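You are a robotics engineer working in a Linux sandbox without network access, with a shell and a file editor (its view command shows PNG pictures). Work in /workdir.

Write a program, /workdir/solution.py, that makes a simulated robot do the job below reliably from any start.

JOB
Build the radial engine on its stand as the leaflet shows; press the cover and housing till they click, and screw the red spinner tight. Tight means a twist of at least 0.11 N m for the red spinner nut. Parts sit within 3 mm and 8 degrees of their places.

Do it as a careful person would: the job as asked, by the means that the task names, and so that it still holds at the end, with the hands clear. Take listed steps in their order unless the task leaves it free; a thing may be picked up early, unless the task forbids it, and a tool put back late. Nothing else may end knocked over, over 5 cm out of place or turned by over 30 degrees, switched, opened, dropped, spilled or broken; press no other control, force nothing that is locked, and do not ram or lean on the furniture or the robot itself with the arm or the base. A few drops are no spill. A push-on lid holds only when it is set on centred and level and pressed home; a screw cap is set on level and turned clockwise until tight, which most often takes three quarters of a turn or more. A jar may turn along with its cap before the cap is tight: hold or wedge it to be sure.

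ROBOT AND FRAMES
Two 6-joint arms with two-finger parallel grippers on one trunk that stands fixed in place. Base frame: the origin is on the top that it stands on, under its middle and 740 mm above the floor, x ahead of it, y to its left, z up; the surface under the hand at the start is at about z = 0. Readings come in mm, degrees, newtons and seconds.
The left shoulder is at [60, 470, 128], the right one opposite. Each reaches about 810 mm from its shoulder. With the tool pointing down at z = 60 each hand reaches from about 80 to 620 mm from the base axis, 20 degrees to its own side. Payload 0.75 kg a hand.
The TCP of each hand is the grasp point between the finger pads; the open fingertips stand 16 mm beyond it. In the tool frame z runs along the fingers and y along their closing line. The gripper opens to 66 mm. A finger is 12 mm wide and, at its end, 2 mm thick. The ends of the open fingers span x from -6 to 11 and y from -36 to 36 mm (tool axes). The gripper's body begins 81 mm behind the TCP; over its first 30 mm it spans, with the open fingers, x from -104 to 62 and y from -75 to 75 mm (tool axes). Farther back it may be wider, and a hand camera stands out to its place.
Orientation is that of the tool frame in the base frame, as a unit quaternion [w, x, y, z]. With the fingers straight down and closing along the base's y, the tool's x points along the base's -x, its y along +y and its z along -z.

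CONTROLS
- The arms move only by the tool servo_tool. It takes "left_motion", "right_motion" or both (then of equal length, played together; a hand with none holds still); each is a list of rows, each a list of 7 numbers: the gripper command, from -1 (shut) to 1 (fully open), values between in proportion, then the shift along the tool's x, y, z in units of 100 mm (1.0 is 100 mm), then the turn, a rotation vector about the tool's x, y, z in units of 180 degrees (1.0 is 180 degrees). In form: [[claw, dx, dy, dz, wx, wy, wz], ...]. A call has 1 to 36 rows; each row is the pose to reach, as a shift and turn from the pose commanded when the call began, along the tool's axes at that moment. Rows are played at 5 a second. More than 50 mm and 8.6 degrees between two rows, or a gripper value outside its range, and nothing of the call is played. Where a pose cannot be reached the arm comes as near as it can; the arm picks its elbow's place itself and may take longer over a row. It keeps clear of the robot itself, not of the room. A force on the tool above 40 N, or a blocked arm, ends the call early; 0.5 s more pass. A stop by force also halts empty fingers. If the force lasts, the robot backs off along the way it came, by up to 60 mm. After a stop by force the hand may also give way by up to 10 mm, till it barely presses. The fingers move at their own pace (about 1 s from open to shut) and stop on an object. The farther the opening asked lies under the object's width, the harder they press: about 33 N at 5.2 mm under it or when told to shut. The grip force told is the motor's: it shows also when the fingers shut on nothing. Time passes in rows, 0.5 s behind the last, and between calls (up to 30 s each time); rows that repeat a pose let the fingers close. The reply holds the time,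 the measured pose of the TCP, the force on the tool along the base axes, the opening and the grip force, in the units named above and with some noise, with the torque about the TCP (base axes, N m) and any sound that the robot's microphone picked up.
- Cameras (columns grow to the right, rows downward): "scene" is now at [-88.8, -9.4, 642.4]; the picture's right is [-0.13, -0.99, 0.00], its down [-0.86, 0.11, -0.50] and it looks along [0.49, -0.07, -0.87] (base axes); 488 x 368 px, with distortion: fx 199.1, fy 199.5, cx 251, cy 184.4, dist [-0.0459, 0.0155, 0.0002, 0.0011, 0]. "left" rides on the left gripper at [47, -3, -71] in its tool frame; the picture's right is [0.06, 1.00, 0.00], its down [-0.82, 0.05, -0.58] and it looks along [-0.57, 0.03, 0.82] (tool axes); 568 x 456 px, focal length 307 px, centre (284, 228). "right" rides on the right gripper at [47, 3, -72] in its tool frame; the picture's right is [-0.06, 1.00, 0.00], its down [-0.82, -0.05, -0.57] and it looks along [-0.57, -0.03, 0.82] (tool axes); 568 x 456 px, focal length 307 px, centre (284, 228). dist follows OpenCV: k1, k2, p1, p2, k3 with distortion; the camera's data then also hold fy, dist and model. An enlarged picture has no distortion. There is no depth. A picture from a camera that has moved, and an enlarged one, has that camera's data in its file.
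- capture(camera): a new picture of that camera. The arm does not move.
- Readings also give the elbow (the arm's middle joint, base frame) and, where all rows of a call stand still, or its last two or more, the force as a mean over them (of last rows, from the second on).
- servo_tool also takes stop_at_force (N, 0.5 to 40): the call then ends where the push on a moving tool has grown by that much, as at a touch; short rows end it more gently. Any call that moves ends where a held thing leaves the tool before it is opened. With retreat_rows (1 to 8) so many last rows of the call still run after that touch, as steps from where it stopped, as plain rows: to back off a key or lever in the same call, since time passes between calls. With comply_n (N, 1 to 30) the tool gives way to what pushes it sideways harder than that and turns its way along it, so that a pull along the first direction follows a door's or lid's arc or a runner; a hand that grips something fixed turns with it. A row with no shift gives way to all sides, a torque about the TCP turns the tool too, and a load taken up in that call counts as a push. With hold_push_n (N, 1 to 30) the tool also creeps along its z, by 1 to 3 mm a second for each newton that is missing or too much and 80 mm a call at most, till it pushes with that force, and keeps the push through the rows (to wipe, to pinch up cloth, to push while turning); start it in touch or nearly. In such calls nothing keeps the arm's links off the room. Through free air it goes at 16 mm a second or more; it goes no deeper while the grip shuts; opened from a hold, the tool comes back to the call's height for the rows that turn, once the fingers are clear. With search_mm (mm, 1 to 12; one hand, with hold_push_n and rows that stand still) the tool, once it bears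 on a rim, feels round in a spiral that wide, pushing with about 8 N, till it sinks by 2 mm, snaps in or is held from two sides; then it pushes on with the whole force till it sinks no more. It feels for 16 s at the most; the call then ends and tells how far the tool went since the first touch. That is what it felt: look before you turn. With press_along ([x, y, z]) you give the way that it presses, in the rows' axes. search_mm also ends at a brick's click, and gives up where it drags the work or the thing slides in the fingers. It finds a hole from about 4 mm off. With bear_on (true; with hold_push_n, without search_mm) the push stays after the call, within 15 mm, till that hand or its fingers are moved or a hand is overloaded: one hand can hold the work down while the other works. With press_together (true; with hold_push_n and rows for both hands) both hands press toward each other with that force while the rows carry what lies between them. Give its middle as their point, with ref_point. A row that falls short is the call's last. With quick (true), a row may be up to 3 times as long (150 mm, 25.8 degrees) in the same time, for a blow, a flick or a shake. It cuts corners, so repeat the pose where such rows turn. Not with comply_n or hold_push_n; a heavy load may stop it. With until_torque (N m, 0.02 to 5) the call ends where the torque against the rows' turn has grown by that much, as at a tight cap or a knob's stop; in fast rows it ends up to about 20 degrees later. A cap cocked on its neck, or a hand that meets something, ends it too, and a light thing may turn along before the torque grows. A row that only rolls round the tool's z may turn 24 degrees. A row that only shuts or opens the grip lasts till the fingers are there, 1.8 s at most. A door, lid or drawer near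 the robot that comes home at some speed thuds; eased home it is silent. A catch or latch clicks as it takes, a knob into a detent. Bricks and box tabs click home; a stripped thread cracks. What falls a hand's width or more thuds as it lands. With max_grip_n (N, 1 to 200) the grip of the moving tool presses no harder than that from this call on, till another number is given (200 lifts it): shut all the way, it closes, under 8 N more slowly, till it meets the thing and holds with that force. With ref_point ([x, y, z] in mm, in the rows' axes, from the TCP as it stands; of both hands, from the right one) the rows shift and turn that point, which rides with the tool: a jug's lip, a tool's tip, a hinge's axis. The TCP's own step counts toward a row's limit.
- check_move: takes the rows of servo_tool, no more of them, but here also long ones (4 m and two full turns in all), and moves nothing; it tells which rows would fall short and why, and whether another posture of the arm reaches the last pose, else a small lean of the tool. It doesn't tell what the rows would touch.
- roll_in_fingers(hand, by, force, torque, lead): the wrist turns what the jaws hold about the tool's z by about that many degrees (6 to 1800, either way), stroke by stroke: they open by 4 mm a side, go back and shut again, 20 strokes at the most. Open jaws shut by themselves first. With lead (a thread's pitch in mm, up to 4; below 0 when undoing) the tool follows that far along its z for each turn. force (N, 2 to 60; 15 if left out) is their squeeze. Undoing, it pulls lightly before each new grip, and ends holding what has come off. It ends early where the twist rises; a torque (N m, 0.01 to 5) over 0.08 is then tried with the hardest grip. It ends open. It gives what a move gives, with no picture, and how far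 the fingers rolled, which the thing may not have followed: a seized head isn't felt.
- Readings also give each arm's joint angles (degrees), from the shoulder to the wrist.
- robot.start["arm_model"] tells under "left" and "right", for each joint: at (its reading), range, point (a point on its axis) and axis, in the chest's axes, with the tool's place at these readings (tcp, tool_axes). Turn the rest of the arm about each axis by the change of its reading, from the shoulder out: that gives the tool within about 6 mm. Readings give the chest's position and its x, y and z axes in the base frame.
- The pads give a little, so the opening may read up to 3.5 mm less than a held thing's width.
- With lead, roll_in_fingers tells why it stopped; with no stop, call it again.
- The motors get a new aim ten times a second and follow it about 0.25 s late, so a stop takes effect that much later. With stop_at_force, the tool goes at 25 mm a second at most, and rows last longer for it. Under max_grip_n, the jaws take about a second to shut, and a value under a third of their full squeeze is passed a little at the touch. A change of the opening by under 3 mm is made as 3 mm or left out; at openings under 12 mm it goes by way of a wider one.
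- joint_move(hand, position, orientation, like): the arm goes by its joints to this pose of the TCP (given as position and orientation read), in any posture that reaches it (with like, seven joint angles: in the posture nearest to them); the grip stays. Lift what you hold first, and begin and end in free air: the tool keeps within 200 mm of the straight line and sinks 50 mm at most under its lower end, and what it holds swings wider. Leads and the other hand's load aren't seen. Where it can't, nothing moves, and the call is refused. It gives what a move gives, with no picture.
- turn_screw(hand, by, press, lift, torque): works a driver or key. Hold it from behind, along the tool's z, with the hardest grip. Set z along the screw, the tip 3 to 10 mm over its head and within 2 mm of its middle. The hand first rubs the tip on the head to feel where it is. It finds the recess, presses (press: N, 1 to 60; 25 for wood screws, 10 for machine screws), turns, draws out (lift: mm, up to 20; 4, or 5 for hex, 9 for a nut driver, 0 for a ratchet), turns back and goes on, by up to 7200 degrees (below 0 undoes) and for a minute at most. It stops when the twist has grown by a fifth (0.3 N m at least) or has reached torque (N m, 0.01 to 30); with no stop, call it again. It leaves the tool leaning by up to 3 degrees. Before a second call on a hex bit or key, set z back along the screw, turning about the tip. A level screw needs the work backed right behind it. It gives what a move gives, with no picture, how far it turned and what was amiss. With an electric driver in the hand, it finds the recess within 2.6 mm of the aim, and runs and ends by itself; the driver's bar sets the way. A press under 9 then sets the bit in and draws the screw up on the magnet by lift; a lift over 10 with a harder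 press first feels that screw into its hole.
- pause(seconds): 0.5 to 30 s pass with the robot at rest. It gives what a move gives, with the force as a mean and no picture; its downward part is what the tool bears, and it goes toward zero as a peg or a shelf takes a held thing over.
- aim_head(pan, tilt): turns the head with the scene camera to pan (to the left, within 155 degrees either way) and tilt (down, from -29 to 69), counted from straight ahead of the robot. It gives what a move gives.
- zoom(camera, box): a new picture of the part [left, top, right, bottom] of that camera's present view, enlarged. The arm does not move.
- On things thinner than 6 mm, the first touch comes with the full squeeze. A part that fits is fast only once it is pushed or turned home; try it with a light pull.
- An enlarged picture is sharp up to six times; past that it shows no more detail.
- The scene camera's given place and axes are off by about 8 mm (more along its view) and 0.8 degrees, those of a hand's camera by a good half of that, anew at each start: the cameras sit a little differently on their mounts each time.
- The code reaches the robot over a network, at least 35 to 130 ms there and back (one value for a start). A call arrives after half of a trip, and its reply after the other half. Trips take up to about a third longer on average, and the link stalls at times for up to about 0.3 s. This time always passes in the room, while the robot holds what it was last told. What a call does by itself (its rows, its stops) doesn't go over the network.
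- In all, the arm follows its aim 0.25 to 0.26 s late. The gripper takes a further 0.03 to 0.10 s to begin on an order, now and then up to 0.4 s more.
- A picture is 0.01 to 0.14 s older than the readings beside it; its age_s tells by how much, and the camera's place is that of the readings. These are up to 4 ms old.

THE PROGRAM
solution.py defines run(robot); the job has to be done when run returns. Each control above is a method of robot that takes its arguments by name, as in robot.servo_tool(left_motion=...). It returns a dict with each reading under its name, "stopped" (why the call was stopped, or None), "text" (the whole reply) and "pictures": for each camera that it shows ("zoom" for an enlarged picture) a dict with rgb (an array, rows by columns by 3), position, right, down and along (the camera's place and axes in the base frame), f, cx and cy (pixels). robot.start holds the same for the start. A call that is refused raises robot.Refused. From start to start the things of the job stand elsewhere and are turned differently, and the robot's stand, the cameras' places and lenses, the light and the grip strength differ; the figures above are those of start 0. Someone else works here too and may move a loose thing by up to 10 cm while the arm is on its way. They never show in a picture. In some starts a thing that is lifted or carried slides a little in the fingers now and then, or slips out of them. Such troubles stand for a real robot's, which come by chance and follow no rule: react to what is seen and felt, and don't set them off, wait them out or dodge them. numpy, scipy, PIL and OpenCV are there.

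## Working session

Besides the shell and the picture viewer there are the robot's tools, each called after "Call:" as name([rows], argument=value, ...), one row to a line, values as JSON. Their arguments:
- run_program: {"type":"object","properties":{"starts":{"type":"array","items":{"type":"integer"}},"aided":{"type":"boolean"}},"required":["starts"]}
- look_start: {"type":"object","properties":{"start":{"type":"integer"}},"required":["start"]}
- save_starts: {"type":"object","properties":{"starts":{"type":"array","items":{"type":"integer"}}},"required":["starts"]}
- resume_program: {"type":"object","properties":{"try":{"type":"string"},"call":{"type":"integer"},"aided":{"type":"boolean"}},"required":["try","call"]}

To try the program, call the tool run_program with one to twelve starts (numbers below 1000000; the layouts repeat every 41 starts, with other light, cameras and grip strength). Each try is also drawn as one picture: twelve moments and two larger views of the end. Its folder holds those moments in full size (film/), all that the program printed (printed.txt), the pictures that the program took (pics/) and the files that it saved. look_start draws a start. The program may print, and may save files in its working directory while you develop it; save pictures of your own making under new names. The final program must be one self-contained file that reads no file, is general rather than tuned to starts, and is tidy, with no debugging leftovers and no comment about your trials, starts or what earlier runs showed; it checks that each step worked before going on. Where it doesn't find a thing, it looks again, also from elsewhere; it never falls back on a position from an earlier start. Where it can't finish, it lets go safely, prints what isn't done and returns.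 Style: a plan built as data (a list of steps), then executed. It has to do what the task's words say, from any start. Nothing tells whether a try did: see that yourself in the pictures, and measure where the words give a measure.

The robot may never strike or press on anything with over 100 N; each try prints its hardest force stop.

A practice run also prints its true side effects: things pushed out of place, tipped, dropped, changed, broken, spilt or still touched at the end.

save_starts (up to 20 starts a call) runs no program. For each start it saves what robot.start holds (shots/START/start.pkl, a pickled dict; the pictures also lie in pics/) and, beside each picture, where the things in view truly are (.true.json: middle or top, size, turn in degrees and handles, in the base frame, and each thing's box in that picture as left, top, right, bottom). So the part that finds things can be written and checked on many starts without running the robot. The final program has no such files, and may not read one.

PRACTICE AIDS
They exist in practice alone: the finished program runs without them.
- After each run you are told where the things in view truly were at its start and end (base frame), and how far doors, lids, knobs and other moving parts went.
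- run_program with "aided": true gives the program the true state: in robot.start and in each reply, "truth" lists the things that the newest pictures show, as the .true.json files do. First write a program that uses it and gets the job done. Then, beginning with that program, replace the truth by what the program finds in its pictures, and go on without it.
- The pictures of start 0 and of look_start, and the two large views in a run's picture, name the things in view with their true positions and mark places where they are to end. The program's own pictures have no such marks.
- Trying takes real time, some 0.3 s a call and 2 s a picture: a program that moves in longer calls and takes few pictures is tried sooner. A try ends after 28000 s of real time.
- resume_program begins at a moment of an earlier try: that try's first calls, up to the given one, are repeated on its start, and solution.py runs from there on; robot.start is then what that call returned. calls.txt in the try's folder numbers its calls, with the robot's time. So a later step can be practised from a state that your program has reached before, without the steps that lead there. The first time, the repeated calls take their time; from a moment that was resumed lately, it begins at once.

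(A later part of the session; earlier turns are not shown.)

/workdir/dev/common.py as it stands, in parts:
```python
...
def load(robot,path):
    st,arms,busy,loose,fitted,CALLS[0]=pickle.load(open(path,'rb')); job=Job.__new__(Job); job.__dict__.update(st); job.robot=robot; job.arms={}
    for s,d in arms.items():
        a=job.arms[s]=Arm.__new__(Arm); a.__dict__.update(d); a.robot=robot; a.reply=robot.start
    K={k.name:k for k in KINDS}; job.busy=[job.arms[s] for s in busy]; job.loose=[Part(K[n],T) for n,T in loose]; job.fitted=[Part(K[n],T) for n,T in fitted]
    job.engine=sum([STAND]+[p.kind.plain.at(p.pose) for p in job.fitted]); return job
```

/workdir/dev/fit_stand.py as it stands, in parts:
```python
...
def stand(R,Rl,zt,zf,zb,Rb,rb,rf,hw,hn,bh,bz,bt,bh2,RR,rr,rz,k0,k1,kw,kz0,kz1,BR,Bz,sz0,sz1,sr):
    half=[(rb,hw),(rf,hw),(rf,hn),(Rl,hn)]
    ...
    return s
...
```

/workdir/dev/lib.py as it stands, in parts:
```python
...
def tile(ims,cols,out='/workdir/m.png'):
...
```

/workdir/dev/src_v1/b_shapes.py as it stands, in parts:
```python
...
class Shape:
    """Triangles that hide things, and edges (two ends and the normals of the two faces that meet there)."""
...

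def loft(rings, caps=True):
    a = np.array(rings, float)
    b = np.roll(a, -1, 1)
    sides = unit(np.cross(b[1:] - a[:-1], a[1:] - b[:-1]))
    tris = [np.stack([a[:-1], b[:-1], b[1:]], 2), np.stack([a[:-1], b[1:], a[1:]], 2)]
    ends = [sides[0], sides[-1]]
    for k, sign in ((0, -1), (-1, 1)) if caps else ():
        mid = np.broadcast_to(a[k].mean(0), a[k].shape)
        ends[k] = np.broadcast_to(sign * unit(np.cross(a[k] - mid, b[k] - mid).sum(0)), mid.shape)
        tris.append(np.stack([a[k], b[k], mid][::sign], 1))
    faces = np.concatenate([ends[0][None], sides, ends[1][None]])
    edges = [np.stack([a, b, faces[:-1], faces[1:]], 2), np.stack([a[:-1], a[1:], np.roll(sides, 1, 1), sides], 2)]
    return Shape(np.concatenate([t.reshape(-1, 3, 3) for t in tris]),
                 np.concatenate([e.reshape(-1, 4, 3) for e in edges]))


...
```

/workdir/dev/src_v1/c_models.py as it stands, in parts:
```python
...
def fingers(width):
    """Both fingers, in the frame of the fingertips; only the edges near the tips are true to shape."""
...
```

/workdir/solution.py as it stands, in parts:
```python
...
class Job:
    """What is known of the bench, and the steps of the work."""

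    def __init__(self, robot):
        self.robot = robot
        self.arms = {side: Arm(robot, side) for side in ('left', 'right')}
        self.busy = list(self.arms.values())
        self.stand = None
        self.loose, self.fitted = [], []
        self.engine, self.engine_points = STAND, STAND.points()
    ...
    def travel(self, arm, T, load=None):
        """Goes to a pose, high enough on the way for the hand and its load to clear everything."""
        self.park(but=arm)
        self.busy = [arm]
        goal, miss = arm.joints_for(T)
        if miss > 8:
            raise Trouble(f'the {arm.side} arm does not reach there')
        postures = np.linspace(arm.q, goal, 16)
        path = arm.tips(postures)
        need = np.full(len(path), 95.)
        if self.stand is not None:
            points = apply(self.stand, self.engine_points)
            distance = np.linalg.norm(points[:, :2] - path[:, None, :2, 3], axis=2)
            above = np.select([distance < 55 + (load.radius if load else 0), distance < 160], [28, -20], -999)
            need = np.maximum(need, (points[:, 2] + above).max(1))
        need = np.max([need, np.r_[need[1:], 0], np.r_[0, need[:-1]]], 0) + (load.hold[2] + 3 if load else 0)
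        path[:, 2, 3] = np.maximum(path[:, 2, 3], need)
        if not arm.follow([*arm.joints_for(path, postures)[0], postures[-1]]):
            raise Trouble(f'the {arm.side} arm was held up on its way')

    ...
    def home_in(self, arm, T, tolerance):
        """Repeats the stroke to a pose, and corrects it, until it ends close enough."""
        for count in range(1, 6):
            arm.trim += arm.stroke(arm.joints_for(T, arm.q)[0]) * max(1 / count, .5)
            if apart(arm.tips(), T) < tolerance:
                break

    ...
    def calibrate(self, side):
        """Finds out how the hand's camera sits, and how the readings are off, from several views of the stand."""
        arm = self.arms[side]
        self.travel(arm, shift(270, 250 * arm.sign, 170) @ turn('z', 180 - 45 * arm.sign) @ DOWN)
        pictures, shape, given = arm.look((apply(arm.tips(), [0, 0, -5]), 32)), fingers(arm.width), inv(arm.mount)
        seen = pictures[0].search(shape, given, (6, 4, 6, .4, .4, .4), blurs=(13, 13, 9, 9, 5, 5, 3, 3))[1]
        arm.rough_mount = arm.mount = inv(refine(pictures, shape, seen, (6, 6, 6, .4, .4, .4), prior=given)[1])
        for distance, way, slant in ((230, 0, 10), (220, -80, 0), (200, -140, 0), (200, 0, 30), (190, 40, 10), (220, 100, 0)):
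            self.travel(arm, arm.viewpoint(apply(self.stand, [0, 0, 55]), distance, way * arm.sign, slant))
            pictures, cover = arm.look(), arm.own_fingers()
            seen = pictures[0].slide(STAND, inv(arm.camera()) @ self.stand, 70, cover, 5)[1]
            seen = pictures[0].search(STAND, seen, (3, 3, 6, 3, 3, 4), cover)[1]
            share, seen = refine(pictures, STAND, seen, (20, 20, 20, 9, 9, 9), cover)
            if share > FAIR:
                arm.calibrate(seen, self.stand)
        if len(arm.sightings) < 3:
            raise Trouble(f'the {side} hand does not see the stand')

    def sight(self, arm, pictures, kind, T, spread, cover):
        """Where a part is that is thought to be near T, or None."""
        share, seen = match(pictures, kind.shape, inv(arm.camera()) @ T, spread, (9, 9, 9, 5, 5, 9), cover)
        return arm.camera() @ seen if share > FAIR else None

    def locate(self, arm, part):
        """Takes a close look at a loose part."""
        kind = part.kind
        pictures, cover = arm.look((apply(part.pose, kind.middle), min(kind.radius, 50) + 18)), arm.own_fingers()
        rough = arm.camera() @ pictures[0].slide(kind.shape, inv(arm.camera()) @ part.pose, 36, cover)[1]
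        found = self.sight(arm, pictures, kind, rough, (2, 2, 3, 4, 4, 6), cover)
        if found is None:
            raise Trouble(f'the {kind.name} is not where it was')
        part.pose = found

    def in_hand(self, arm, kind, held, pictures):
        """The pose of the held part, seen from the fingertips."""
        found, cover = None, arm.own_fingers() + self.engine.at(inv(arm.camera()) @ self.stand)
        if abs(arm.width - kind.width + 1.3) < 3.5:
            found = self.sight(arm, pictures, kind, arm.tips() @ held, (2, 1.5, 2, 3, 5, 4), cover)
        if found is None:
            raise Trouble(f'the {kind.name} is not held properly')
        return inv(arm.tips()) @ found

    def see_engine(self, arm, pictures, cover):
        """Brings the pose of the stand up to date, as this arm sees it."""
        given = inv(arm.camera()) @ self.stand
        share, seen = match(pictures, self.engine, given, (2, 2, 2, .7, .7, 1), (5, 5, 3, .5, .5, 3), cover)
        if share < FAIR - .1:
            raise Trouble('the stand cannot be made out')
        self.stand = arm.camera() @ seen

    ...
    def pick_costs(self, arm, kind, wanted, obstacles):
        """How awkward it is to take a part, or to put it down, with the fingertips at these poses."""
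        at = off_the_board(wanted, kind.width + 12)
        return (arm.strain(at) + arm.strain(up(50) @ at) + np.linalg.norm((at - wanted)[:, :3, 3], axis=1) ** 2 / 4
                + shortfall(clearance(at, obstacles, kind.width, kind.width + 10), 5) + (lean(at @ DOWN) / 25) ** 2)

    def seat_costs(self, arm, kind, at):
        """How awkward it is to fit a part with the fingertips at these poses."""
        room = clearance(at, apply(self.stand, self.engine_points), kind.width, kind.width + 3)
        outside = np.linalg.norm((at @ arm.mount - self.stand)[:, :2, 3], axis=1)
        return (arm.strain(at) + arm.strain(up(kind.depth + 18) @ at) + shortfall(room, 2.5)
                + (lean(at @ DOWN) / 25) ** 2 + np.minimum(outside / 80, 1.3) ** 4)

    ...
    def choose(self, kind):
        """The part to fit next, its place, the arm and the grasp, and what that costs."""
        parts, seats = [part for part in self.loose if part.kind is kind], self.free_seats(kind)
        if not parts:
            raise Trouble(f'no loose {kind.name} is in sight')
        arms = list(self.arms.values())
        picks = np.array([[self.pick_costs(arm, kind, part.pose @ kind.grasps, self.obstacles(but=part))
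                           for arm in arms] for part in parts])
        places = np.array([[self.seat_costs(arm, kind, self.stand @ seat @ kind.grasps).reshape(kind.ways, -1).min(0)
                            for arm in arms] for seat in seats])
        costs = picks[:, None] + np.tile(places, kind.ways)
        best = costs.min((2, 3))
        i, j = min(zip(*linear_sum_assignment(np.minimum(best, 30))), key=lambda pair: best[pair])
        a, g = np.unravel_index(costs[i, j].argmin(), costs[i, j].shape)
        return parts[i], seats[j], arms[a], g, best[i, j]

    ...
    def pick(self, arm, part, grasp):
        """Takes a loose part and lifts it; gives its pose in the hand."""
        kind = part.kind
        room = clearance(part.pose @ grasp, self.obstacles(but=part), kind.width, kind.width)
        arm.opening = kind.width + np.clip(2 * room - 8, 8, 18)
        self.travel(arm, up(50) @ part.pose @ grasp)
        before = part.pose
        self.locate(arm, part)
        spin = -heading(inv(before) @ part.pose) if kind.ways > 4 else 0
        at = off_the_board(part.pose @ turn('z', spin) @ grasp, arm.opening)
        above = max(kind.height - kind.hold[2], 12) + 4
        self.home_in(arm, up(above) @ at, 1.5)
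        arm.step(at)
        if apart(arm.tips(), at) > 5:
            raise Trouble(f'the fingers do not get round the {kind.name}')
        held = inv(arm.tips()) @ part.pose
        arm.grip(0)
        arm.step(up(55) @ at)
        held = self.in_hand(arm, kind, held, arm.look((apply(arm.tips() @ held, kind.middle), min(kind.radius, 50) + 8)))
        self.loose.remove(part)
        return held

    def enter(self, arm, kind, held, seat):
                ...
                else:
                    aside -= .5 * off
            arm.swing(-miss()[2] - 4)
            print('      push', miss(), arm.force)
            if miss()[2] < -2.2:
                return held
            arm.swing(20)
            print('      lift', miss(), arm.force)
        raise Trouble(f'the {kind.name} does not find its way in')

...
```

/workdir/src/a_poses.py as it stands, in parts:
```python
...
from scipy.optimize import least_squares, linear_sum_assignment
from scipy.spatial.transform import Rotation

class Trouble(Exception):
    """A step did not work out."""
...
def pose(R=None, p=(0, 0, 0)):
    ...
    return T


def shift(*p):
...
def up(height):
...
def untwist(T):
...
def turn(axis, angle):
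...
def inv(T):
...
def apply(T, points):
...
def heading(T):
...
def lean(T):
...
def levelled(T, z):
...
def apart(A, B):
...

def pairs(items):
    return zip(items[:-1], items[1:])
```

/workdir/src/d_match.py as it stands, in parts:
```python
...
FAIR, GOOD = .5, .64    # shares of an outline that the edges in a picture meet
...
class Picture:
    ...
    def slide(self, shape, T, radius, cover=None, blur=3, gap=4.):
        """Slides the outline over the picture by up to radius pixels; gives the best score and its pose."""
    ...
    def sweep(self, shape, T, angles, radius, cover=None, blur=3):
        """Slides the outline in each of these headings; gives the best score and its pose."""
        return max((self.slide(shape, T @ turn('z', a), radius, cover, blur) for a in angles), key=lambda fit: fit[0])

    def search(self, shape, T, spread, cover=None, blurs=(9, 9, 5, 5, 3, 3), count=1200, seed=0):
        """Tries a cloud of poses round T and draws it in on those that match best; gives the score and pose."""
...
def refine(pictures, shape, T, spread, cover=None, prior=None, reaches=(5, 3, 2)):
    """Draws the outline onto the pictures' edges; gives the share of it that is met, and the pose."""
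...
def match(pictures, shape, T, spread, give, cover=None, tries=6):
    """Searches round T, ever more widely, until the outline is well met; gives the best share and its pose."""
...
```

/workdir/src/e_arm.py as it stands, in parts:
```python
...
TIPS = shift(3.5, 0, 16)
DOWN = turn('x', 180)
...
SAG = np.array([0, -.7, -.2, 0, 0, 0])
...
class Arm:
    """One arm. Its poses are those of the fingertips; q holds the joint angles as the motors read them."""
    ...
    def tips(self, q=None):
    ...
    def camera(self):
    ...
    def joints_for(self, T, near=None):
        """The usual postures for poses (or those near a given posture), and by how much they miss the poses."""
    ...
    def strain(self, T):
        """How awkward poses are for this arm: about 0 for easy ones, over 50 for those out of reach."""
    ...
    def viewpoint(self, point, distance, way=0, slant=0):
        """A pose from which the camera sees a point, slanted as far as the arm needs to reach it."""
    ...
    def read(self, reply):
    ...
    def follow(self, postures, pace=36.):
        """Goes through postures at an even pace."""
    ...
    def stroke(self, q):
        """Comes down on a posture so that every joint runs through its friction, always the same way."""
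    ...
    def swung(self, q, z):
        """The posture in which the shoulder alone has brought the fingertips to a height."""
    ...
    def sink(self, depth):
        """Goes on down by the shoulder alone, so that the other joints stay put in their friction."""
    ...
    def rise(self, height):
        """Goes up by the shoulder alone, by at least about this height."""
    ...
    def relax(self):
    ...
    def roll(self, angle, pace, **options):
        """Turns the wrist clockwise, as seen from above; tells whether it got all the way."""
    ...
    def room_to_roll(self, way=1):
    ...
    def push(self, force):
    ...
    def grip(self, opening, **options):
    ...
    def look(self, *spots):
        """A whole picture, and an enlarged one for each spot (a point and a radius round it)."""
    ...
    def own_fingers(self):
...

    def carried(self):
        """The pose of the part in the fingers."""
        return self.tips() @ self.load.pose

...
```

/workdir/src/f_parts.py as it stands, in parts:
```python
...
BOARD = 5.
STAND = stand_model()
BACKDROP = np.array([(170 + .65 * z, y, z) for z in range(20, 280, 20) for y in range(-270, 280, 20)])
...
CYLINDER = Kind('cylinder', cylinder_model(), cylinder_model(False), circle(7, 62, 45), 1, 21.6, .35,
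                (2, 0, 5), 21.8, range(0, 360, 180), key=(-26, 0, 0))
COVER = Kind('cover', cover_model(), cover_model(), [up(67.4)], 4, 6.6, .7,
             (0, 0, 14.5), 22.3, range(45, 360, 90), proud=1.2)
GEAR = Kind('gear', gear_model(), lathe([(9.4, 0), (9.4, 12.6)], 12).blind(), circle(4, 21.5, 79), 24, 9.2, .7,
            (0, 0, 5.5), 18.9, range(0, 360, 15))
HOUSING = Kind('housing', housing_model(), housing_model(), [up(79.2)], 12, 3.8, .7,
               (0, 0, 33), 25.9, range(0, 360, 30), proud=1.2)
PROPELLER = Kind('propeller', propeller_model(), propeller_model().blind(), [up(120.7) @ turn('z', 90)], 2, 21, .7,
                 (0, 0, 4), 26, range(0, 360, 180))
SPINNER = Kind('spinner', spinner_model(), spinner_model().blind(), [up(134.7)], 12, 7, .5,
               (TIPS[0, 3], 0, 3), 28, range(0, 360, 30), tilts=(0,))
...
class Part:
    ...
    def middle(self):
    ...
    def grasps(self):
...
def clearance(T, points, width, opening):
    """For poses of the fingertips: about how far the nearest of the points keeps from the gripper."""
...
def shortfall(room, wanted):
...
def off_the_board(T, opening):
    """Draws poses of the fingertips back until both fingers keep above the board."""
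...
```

```bash
cd /workdir && sed -i 's/(2, 0, 5), 21.8/(3, 0, 5), 21.8/' src/f_parts.py && cat > src/h_job.py <<'E'
# ---------------------------------------------------------------- the job

AWKWARD = 16    # a cost above which a part is put down somewhere handier first
TIGHT = .14     # N m that the spinner has to take, with a margin


class Job:
    """What is known of the bench, and the steps of the work."""

    def __init__(self, robot):
        self.robot = robot
        self.arms = [Arm(robot, side) for side in ('left', 'right')]
        self.busy = list(self.arms)
        self.stand = None
        self.loose, self.fitted = [], []
        self.remodel()

    def remodel(self):
        self.engine = STAND + sum((part.kind.plain.at(part.pose) for part in self.fitted), NOTHING)
        self.engine_points = self.engine.points()

    def on_engine(self, kind):
        return [part for part in self.fitted if part.kind is kind]

    def free_seats(self, kind):
        return [seat for seat in kind.seats if all(apart(seat, part.pose) > 5 for part in self.on_engine(kind))]

    def latched(self):
        return sum(arm.heard['snap'] + arm.heard['click'] - arm.heard['pop'] for arm in self.arms)

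    # ------------------------------------------------------------ getting about

    def travel(self, arm, T):
        """Goes to a pose, high enough on the way for the hand and its load to clear everything."""
        self.park(but=arm)
        self.busy = [arm]
        goal, miss = arm.joints_for(T)
        if miss > 8:
            raise Trouble(f'the {arm.side} arm does not reach there')
        postures = np.linspace(arm.q, goal, 16)
        path = arm.tips(postures)
        reach, drop = (arm.load.kind.radius, arm.load.kind.hold[2] + 3) if arm.load else (0, 0)
        need = np.full(len(path), 95.)
        if self.stand is not None:
            points = apply(self.stand, self.engine_points)
            distance = np.linalg.norm(points[:, :2] - path[:, None, :2, 3], axis=2)
            above = np.select([distance < 55 + reach, distance < 160], [28, -20], -999)
            need = np.maximum(need, (points[:, 2] + above).max(1))
        need = np.max([need, np.r_[need[1:], 0], np.r_[0, need[:-1]]], 0) + drop
        path[:, 2, 3] = np.maximum(path[:, 2, 3], need)
        if not arm.follow([*arm.joints_for(path, postures)[0], postures[-1]]):
            raise Trouble(f'the {arm.side} arm stopped on its way')

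    def park(self, but=None):
        for arm in [arm for arm in self.busy if arm is not but]:
            self.busy = [arm]
            arm.relax()
            self.travel(arm, shift(260, 600 * arm.sign, 260) @ turn('z', 180 + 30 * arm.sign) @ DOWN)
            self.busy = []

    def home_in(self, arm, T, tolerance=1.5):
        """Repeats the stroke to a pose, and corrects it, until it ends close enough."""
        for count in range(1, 6):
            arm.trim += arm.stroke(arm.joints_for(T, arm.q)[0]) * max(1 / count, .5)
            arm.trim = np.clip(arm.trim, SAG - 2, SAG + 2)
            if apart(arm.tips(), T) < tolerance:
                break

    # ------------------------------------------------------------ looking

    def calibrate(self, side):
        """Finds out how the hand's camera sits, and how the readings are off, from several views of the stand."""
        arm = next(arm for arm in self.arms if arm.side == side)
        self.travel(arm, shift(270, 250 * arm.sign, 170) @ turn('z', 180 - 45 * arm.sign) @ DOWN)
        pictures, shape, given = arm.look((apply(arm.tips(), [0, 0, -5]), 32)), fingers(arm.width), inv(arm.mount)
        seen = pictures[0].search(shape, given, (6, 4, 6, .4, .4, .4), blurs=(13, 13, 9, 9, 5, 5, 3, 3))[1]
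        arm.rough_mount = arm.mount = inv(refine(pictures, shape, seen, (6, 6, 6, .4, .4, .4), prior=given)[1])
        arm.sightings = []
        for distance, way, slant in ((230, 0, 10), (220, -80, 0), (200, -140, 0), (200, 0, 30), (190, 40, 10), (220, 100, 0)):
            self.travel(arm, arm.viewpoint(apply(self.stand, [0, 0, 55]), distance, way * arm.sign, slant))
            pictures, cover = arm.look(), arm.own_fingers()
            seen = pictures[0].slide(STAND, inv(arm.camera()) @ self.stand, 70, cover, 5)[1]
            share, seen = match(pictures, STAND, seen, (3, 3, 6, 3, 3, 4), (20, 20, 20, 9, 9, 9), cover)
            if share > FAIR:
                arm.calibrate(seen, self.stand)
        if len(arm.sightings) < 4:
            raise Trouble(f'the {side} hand does not see the stand')

    def sight(self, arm, pictures, kind, T, spread, cover=NOTHING):
        """Where a part is that is thought to be near T, or None."""
        cover = cover + arm.own_fingers() + self.engine.at(inv(arm.camera()) @ self.stand)
        share, seen = match(pictures, kind.shape, inv(arm.camera()) @ T, spread, (9, 9, 9, 5, 5, 9), cover)
        return arm.camera() @ seen if share > FAIR else None

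    def locate(self, arm, part):
        """Takes a close look at a loose part."""
        kind = part.kind
        pictures = arm.look((part.middle(), min(kind.radius, 50) + 20))
        angles = (0, -6, 6) if kind.ways <= 4 else (0,)
        rough = arm.camera() @ pictures[0].sweep(kind.shape, inv(arm.camera()) @ part.pose, angles, 42, arm.own_fingers())[1]
        found = self.sight(arm, pictures, kind, rough, (2, 2, 3, *kind.rock, 7))
        if found is None:
            raise Trouble(f'the {kind.name} is not where it was')
        part.pose = found

    def see_load(self, arm, pictures):
        """Brings the pose of the part in the fingers up to date."""
        kind = arm.load.kind
        found = arm.holding() and self.sight(arm, pictures, kind, arm.carried(), (2, 1.5, 2, 3, 5, 4))
        if found is None or found is False:
            raise Trouble(f'the {kind.name} is not held properly')
        arm.load.pose = inv(arm.tips()) @ found

    def see_engine(self, arm, pictures, *others):
        """Brings the pose of the stand up to date, as this arm sees it; other parts may be in the way."""
        cover = arm.own_fingers() + sum((part.kind.shape.at(inv(arm.camera()) @ part.pose) for part in others), NOTHING)
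        given, spread, give = inv(arm.camera()) @ levelled(self.stand, 0), (2, 2, 2, .7, .7, 1), (5, 5, 3, .5, .5, 3)
        share, seen = match(pictures, self.engine, given, spread, give, cover, tries=3)
        if share < FAIR:
            given = inv(arm.camera()) @ levelled(arm.camera() @ pictures[0].sweep(
                self.engine, given, range(-12, 13, 3), 70, cover, 5)[1], 0)
            share, seen = max((share, seen), match(pictures, self.engine, given, spread, give, cover), key=first)
        if share < FAIR - .1:
            raise Trouble('the stand cannot be made out')
        self.stand = arm.camera() @ seen

    def see_both(self, arm, seat):
        """Looks at the part in the fingers and at the engine under it."""
        kind = arm.load.kind
        pictures = arm.look((apply(arm.carried(), np.add(kind.key, [0, 0, 4])), 28 if kind.radius < 35 else 60))
        self.see_load(arm, pictures)
        self.see_engine(arm, pictures, Part(kind, arm.carried()))

    def see_seat(self, arm, kind, seat):
        """The pose of a part that is in its place or near it, in the stand's frame, or None."""
        pictures = arm.look((apply(self.stand @ seat, kind.middle), min(kind.radius, 50) + 15))
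        self.see_engine(arm, pictures, Part(kind, self.stand @ seat))
        found = self.sight(arm, pictures, kind, self.stand @ seat, (1, 1, 2, 2, 2, 3))
        return None if found is None else inv(self.stand) @ found

    def see_propeller(self, arm):
        """By how much the propeller on the engine is turned out of its place."""
        pictures, part = arm.look(), self.on_engine(PROPELLER)[0]
        self.fitted.remove(part)
        self.remodel()
        try:
            self.see_engine(arm, pictures, Part(PROPELLER, self.stand @ part.pose))
            rough = pictures[0].sweep(PROPELLER.shape, inv(arm.camera()) @ self.stand @ part.pose,
                                      range(0, 180, 2), 3, arm.own_fingers())[1]
            found = self.sight(arm, pictures, PROPELLER, arm.camera() @ rough, (1, 1, 1, 1, 1, 2))
            if found is None:
                raise Trouble('the propeller cannot be made out')
            part.pose = levelled(up(0) @ PROPELLER.seats[0] @ turn('z', heading(inv(self.stand @ PROPELLER.seats[0]) @ found)),
                                 PROPELLER.seats[0][2, 3])
        finally:
            self.fitted.append(part)
            self.remodel()
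        return (heading(inv(PROPELLER.seats[0]) @ part.pose) + 90) % 180 - 90

    # ------------------------------------------------------------ choosing

    def obstacles(self, but=None):
        return np.concatenate([apply(self.stand, self.engine_points), apply(self.stand, BACKDROP)]
                              + [part.points() for part in self.loose if part is not but])

    def pick_costs(self, arm, kind, wanted, obstacles):
        """How awkward it is to take a part, or to put it down, with the fingertips at these poses."""
        at = off_the_board(wanted, kind.width + 12)
        return (arm.strain(at) + arm.strain(up(50) @ at) + np.linalg.norm((at - wanted)[:, :3, 3], axis=1) ** 2 / 4
                + shortfall(clearance(at, obstacles, kind.width, kind.width + 10), 5) + (lean(at @ DOWN) / 25) ** 2)

    def seat_costs(self, arm, kind, at, points=None):
        """How awkward it is to fit a part with the fingertips at these poses."""
        points = self.engine_points if points is None else points
        room = clearance(at, apply(self.stand, points), kind.width, kind.width + 3)
        outside = np.linalg.norm((at @ arm.mount - self.stand)[:, :2, 3], axis=1)
        return (arm.strain(at) + arm.strain(up(kind.depth + 18) @ at) + shortfall(room, 2.5)
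                + (lean(at @ DOWN) / max(*kind.tilts, 1.3)) ** 2 + np.minimum(outside / 80, 1.3) ** 4)

    def costs(self, kind, parts, seats):
        """The costs of picking (by part, arm and grasp) and of fitting (by place, arm and grasp)."""
        picks = [[self.pick_costs(arm, kind, part.grasps(), self.obstacles(but=part)) for arm in self.arms] for part in parts]
        places = [[self.seat_costs(arm, kind, self.stand @ seat @ kind.grasps).reshape(kind.ways, -1).min(0)
                   for arm in self.arms] for seat in seats]
        return np.array(picks), np.tile(places, kind.ways)

    def choose(self, kind, parts, seats, kept=None):
        """The part to take next, its place, and the arm and grasp for it."""
        picks, places = self.costs(kind, parts, seats)
        costs = picks[:, None] + np.minimum(places, AWKWARD + np.minimum(places, 50) / 25)
        if kept:
            costs[..., kept[0], kept[1]] -= 2
        best = costs.min((2, 3))
        i, j = min(zip(*linear_sum_assignment(np.minimum(best, 30))), key=lambda pair: best[pair])
        way = np.unravel_index(costs[i, j].argmin(), costs[i, j].shape)
        if picks[i][way] > 100:
            raise Trouble(f'no hand gets at the {kind.name}')
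        return parts[i], seats[j], way

    def parking_place(self, arm):
        """A free place on the board where this arm can put its load down, and from where it is easy to fit."""
        kind, obstacles, found = arm.load.kind, self.obstacles(), []
        spins = np.array([turn('z', a) for a in range(0, 360, 20)])
        for x, y in [(x, y) for y in (90, -90, 140, -140, 190, -190, 0, 240, -240, 300, -300) for x in (-130, -70, -10, 50)]:
            poses = levelled(self.stand, BOARD) @ shift(x, y, 0) @ spins
            costs = self.pick_costs(arm, kind, poses @ inv(arm.load.pose), obstacles)
            for k in np.argsort(costs)[:2 if kind.ways < 4 else 1]:
                gap = cKDTree(obstacles[:, :2]).query(apply(poses[k], kind.points)[:, :2])[0].min()
                if gap > 12 and costs[k] < 50:
                    picks, places = self.costs(kind, [Part(kind, poses[k])], self.free_seats(kind))
                    found.append((costs[k] + 2 * (picks + places).min() + 100 / gap, poses[k]))
            if found and min(found, key=first)[0] < AWKWARD:
                break
        if not found:
            raise Trouble(f'there is no place to put the {kind.name} down')
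        return min(found, key=first)[1]

    # ------------------------------------------------------------ handling

    def pick(self, kind):
        """Takes a loose part and lifts it; gives the arm, and the place that it is meant for."""
        parts = [part for part in self.loose if part.kind is kind]
        if not parts:
            raise Trouble(f'no loose {kind.name} is in sight')
        part, seat, way = self.choose(kind, parts, self.free_seats(kind))
        for _ in range(3):
            arm, grasp, kept = self.arms[way[0]], part.grasps()[way[1]], way
            room = clearance(grasp, self.obstacles(but=part), kind.width, kind.width)
            arm.opening = kind.width + np.clip(2 * room - 8, 8, 18)
            self.travel(arm, up(50) @ grasp)
            self.locate(arm, part)
            way = self.choose(kind, [part], [seat], kept)[2]
            if way == kept and np.abs(untwist(inv(grasp) @ part.grasps()[way[1]])).max() < 9:
                break
        at = off_the_board(part.grasps()[kept[1]], arm.opening)
        self.home_in(arm, up(max(kind.height - kind.hold[2], 12) + 4) @ at)
        arm.step(at)
        if apart(arm.tips(), at) > 5:
            raise Trouble(f'the fingers do not get round the {kind.name}')
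        arm.load = Part(kind, inv(arm.tips()) @ part.pose)
        self.loose.remove(part)
        arm.grip(0)
        arm.rise(12)
        arm.step(up(55) @ at)
        self.see_load(arm, arm.look((apply(arm.carried(), kind.middle), min(kind.radius, 50) + 8)))
        return arm, seat

    def let_go(self, arm):
        """Opens the fingers a little and draws them up out of the way."""
        arm.relax()
        arm.grip(max(arm.opening, arm.width + 10))
        arm.load = None
        for _ in range(2):
            arm.rise(22)

    def put_down(self, arm):
        place, kind = self.parking_place(arm), arm.load.kind
        at = place @ inv(arm.load.pose)
        self.travel(arm, up(35) @ at)
        self.home_in(arm, up(8) @ at, 2)
        arm.sink(arm.carried()[2, 3] - BOARD + 1.5)
        self.loose.append(Part(kind, levelled(arm.carried(), BOARD)))
        self.let_go(arm)

    def line_up(self, arm, mouth):
        """Stops the load just above the mouth of its place, so that sinking brings it onto the mouth."""
        kind, goal, aside = arm.load.kind, mouth @ inv(arm.load.pose), np.zeros(3)
        for count in range(12):
            missing = arm.stroke(arm.swung(arm.joints_for(shift(*aside) @ goal, arm.q)[0], goal[2, 3] + 4))
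            landing = arm.tips(arm.swung(arm.q, goal[2, 3])) @ arm.load.pose
            off = (apply(landing, kind.key) - apply(mouth, kind.key)) * [1, 1, 0]
            if np.linalg.norm(off) < kind.slack * (1 + count / 10):
                break
            if count:
                aside -= .5 * off
            else:
                arm.trim += .7 * missing

    def off_seat(self, arm, seat):
        """How far the load is from its place, sideways and upward."""
        key = arm.load.kind.key
        x, y, z = apply(inv(self.stand @ seat) @ arm.carried(), key) - key
        return np.hypot(x, y), z

    def slides_home(self, arm, seat):
        """Follows the load down into its place, if it has slipped in; tells whether it got there."""
        kind = arm.load.kind
        if self.off_seat(arm, seat)[1] > kind.depth - min(2.2, .35 * kind.depth):
            return False
        for beyond in (1.5, 4, 7):
            arm.step(up(kind.proud - beyond) @ self.stand @ seat @ inv(arm.load.pose))
            self.see_both(arm, seat)
            aside, above = self.off_seat(arm, seat)
            if aside > 2.2 or above < kind.proud + 1.6:
                return aside <= 2.2
        return False

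    def takes_thread(self, arm, seat):
        """Turns the spinner on the stud; tells whether that drew it down."""
        before = arm.tips()[2, 3]
        arm.roll(arm.room_to_roll(), 10, until_torque=.2)
        drawn = before - arm.tips()[2, 3]
        self.see_both(arm, seat)
        aside, above = self.off_seat(arm, seat)
        return aside < 1.5 and (drawn > .6 or above < 5.2)

    def insert(self, arm, seat):
        """Lowers the load onto the mouth of its place, again and again, until it goes in."""
        kind = arm.load.kind
        goes_in = self.takes_thread if kind is SPINNER else self.slides_home
        for attempt in range(10):
            if kind is SPINNER:
                seats = self.stand @ seat @ kind.turns
                wound = arm.spin * arm.joints_for(seats @ inv(arm.load.pose))[0][:, 5]
                seat = seat @ kind.turns[np.abs(wound + 145).argmin()]
            if attempt == 0 or kind is SPINNER:
                self.travel(arm, self.stand @ seat @ up(kind.depth + 25) @ inv(arm.load.pose))
                self.home_in(arm, self.stand @ seat @ up(kind.depth + 10) @ inv(arm.load.pose))
            self.see_both(arm, seat)
            if self.seat_costs(arm, kind, (self.stand @ seat @ inv(arm.load.pose))[None])[0] > 2.5 * AWKWARD:
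                raise Trouble(f'the {kind.name} has turned in the fingers')
            self.line_up(arm, self.stand @ seat @ up(kind.depth))
            arm.sink(self.off_seat(arm, seat)[1] - kind.depth + 4)
            if goes_in(arm, seat):
                return seat
            arm.rise(kind.depth + 6 - self.off_seat(arm, seat)[1])
        raise Trouble(f'the {kind.name} does not find its way in')

    # ------------------------------------------------------------ the steps

    def fit(self, kind, count):
        """Sees to it that so many parts of a kind are in their places."""
        for _ in range(4):
            if len(self.on_engine(kind)) >= count:
                return
            arm, seat = self.pick(kind)
            seats = np.array([other @ spin for other in self.free_seats(kind) for spin in kind.turns])
            costs = self.seat_costs(arm, kind, self.stand @ seats @ inv(arm.load.pose))
            costs -= 4 * (np.linalg.norm((seats - seat)[:, :3, 3], axis=1) < 1)
            if costs.min() > AWKWARD:
                self.put_down(arm)
                continue
            seat = self.insert(arm, seats[costs.argmin()])
            self.let_go(arm)
            self.check(arm, kind, seat)
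        if len(self.on_engine(kind)) < count:
            raise Trouble(f'the {kind.name} is not in its place')

    def check(self, arm, kind, seat):
        """Makes sure that a part has stayed in its place."""
        for way in (None, 0, 70):
            if way is not None:
                self.travel(arm, arm.viewpoint(apply(self.stand @ seat, kind.middle), 170, way, 10))
            found = self.see_seat(arm, kind, seat)
            if found is not None:
                off = inv(seat) @ found
                proud = kind.depth if kind is SPINNER else kind.proud
                if np.hypot(*off[:2, 3]) < 2.5 and off[2, 3] < proud + 2.8 and lean(off) < 7:
                    self.fitted.append(Part(kind, seat))
                    return self.remodel()
        if found is None:
            raise Trouble(f'the {kind.name} has not stayed in its place')
        self.loose.append(Part(kind, self.stand @ found))

    def reach_round(self, part, grasps, opening):
        """Brings open fingers down round a part of the engine, in the handiest of these ways; gives the arm."""
        others = sum((p.kind.plain.at(p.pose) for p in self.fitted if p is not part), STAND).points()
        costs = np.array([self.seat_costs(arm, part.kind, self.stand @ part.pose @ grasps, others) for arm in self.arms])
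        a, g = np.unravel_index((costs - [[arm in self.busy] for arm in self.arms]).argmin(), costs.shape)
        arm, top = self.arms[a], self.engine_points[:, 2].max()
        arm.opening = opening
        self.travel(arm, levelled(self.stand, top + 30 - (part.pose @ grasps[g])[2, 3]) @ part.pose @ grasps[g])
        self.see_engine(arm, arm.look())
        self.home_in(arm, up(12) @ self.stand @ part.pose @ grasps[g])
        arm.step(self.stand @ part.pose @ grasps[g])
        return arm

    def press(self, kind):
        """Presses on a part with both fingertips, a little harder each time, until every catch so far has clicked."""
        catches = sum(part.kind.proud > 0 for part in self.fitted)
        if self.latched() < catches:
            arm = self.reach_round(self.on_engine(kind)[0], kind.grasps, kind.width + 12)
            for force in (10, 16, 22, 27, 30, 30):
                arm.push(force)
                if self.latched() >= catches:
                    break
            self.let_go(arm)
        if self.latched() < catches:
            raise Trouble(f'the {kind.name} has not clicked')

    def regrip(self, arm, height):
        """Winds the open hand back and takes the spinner anew; gives the friction in the wrist."""
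        seat, frictions = self.on_engine(SPINNER)[0].pose, []
        arm.grip(SPINNER.width + 20)
        for part in (3, 2, 1):
            arm.roll(arm.room_to_roll(-1) / part, 22)
            frictions.append(abs(arm.torque))
        at = self.stand @ seat @ up(height) @ SPINNER.grasps[0]
        at = at @ inv(TIPS) @ turn('z', heading(inv(at) @ arm.tips())) @ TIPS
        if apart(arm.tips(), at) > 1.6:
            self.home_in(arm, at)
        arm.grip(0)
        if not arm.holding(SPINNER):
            raise Trouble('the fingers have missed the spinner')
        return frictions

    def spinner_height(self, arm, guess):
        """How far the spinner still is above its place."""
        part = self.on_engine(SPINNER)[0]
        self.fitted.remove(part)
        self.remodel()
        try:
            found = self.see_seat(arm, SPINNER, part.pose @ up(guess))
        finally:
            self.fitted.append(part)
            self.remodel()
        if found is None:
            raise Trouble('the spinner cannot be made out')
        return found[2, 3] - part.pose[2, 3]

    def screw(self):
        """Runs the spinner down, then turns it on under a push, which keeps the housing from turning along."""
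        arm = self.reach_round(self.on_engine(SPINNER)[0], up(4) @ SPINNER.grasps, SPINNER.width + 20)
        height, frictions = self.spinner_height(arm, 4), []
        for _ in range(8):
            if height < .45:
                break
            frictions += self.regrip(arm, height)
            free = arm.roll(min(arm.room_to_roll(), height * 290), 12, until_torque=.13)
            arm.grip(SPINNER.width + 20)
            height = self.spinner_height(arm, max(height - 1.1, 0))
            print('   height', height, free, arm.torque)
        for force in (10, 13, 16):
            frictions += self.regrip(arm, 1)
            arm.push(force)
            start, twists = arm.tips()[2, 3], []
            while arm.room_to_roll() > 25 and arm.tips()[2, 3] > start - 3:
                free = arm.roll(25, 3.2, hold_push_n=force, until_torque=.3)
                twists.append(abs(arm.torque) - np.median(frictions) if free else .3)
                print('   twist', twists[-1], arm.tips()[2, 3] - start)
                if not free or len(twists) > 2 and np.mean(twists[-3:]) > TIGHT and min(twists[-3:]) > .08:
                    print(f'The spinner took {np.mean(twists[-3:]):.2f} N m.')
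                    return self.let_go(arm)
            arm.relax()
        raise Trouble('the spinner does not get tight')

    def square_propeller(self):
        """Turns the propeller back into its place, if it has turned along with the spinner."""
        seat = PROPELLER.seats[0]
        blades = np.array([turn('z', side) @ shift(72, 0, -3) @ turn('z', way) @ turn('y', tilt) @ DOWN
                           for side in (0, 180) for way in (0, 180) for tilt in (-15, 0, 15)])
        for count in range(5):
            arm = (self.busy or self.arms)[0]
            self.travel(arm, arm.viewpoint(apply(self.stand, seat[:3, 3]), 210, 0, 5))
            angle = self.see_propeller(arm)
            if abs(angle) < 4:
                return
            if count < 4:
                step = np.clip(angle, -45, 45)
                arm = self.reach_round(self.on_engine(PROPELLER)[0], blades, 46)
                start = inv(self.stand) @ arm.tips()
                arc = self.stand @ np.array([turn('z', a) @ start for a in np.linspace(0, -step, 6)[1:]])
                arm.follow(arm.joints_for(arc, np.tile(arm.q, (5, 1)))[0], pace=10)
                arm.grip(26)
                self.let_go(arm)
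        raise Trouble('the propeller does not stay in its place')

    def recover(self):
        """Frees the hands after a step has gone wrong, and looks afresh."""
        for arm in list(self.busy):
            arm.relax()
            if arm.load and arm.holding():
                arm.rise(30)
                self.put_down(arm)
            else:
                self.let_go(arm)
        self.survey()
E
python3 - <<'E'
p='src/e_arm.py'; s=open(p).read()
s=s.replace('''    def carried(self):''','''    def holding(self, kind=None):
        return abs(self.width + 1.5 - (kind or self.load.kind).width) < 3.5

    def carried(self):''')
open(p,'w').write(s)
p='src/a_poses.py'; s=open(p).read()
s=s.replace("from scipy.spatial.transform","from scipy.spatial import cKDTree\nfrom scipy.spatial.transform")
s=s.replace('''def pairs(items):''','''def first(items):
    return items[0]


def pairs(items):''')
open(p,'w').write(s)
p='src/b_shapes.py'; s=open(p).read()
s=s.replace('''def loft(rings''','''NOTHING = Shape(np.zeros((0, 3, 3)), np.zeros((0, 4, 3)))


def loft(rings''')
open(p,'w').write(s)
p='src/d_match.py'; s=open(p).read()
s=s.replace("key=lambda fit: fit[0]","key=first")
open(p,'w').write(s)
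E
cat > src/y_plan.py <<'E'


# ---------------------------------------------------------------- the plan

PLAN = [
    ('find the stand and the parts', Job.survey),
    ('calibrate the right arm', Job.calibrate, 'right'),
    ('calibrate the left arm', Job.calibrate, 'left'),
    *[(f'fit cylinder {n}', Job.fit, CYLINDER, n) for n in range(1, 8)],
    ('set the cover on', Job.fit, COVER, 1),
    ('press the cover till it clicks', Job.press, COVER),
    *[(f'fit gear {n}', Job.fit, GEAR, n) for n in range(1, 5)],
    ('set the housing on', Job.fit, HOUSING, 1),
    ('press the housing till it clicks', Job.press, HOUSING),
    ('put the propeller on', Job.fit, PROPELLER, 1),
    ('start the spinner on its thread', Job.fit, SPINNER, 1),
    ('screw the spinner tight', Job.screw),
    ('make sure that both catches still hold', Job.press, HOUSING),
    ('set the propeller straight', Job.square_propeller),
    ('take the hands away', Job.park),
]


def succeeds(job, action, *arguments):
    try:
        action(job, *arguments)
    except (Trouble, job.robot.Refused) as trouble:
        print(f'Trouble: {trouble}.')
        return False
    return True


def run(robot):
    job = Job(robot)
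    for k, (_, *step) in enumerate(PLAN):
        for _ in range(6):
            if succeeds(job, *step):
                break
            succeeds(job, Job.recover)
        else:
            print('Not done:', '; '.join(name for name, *_ in PLAN[k:]))
            return
    print('The engine is built.')
E
```

```text
(no output)
```

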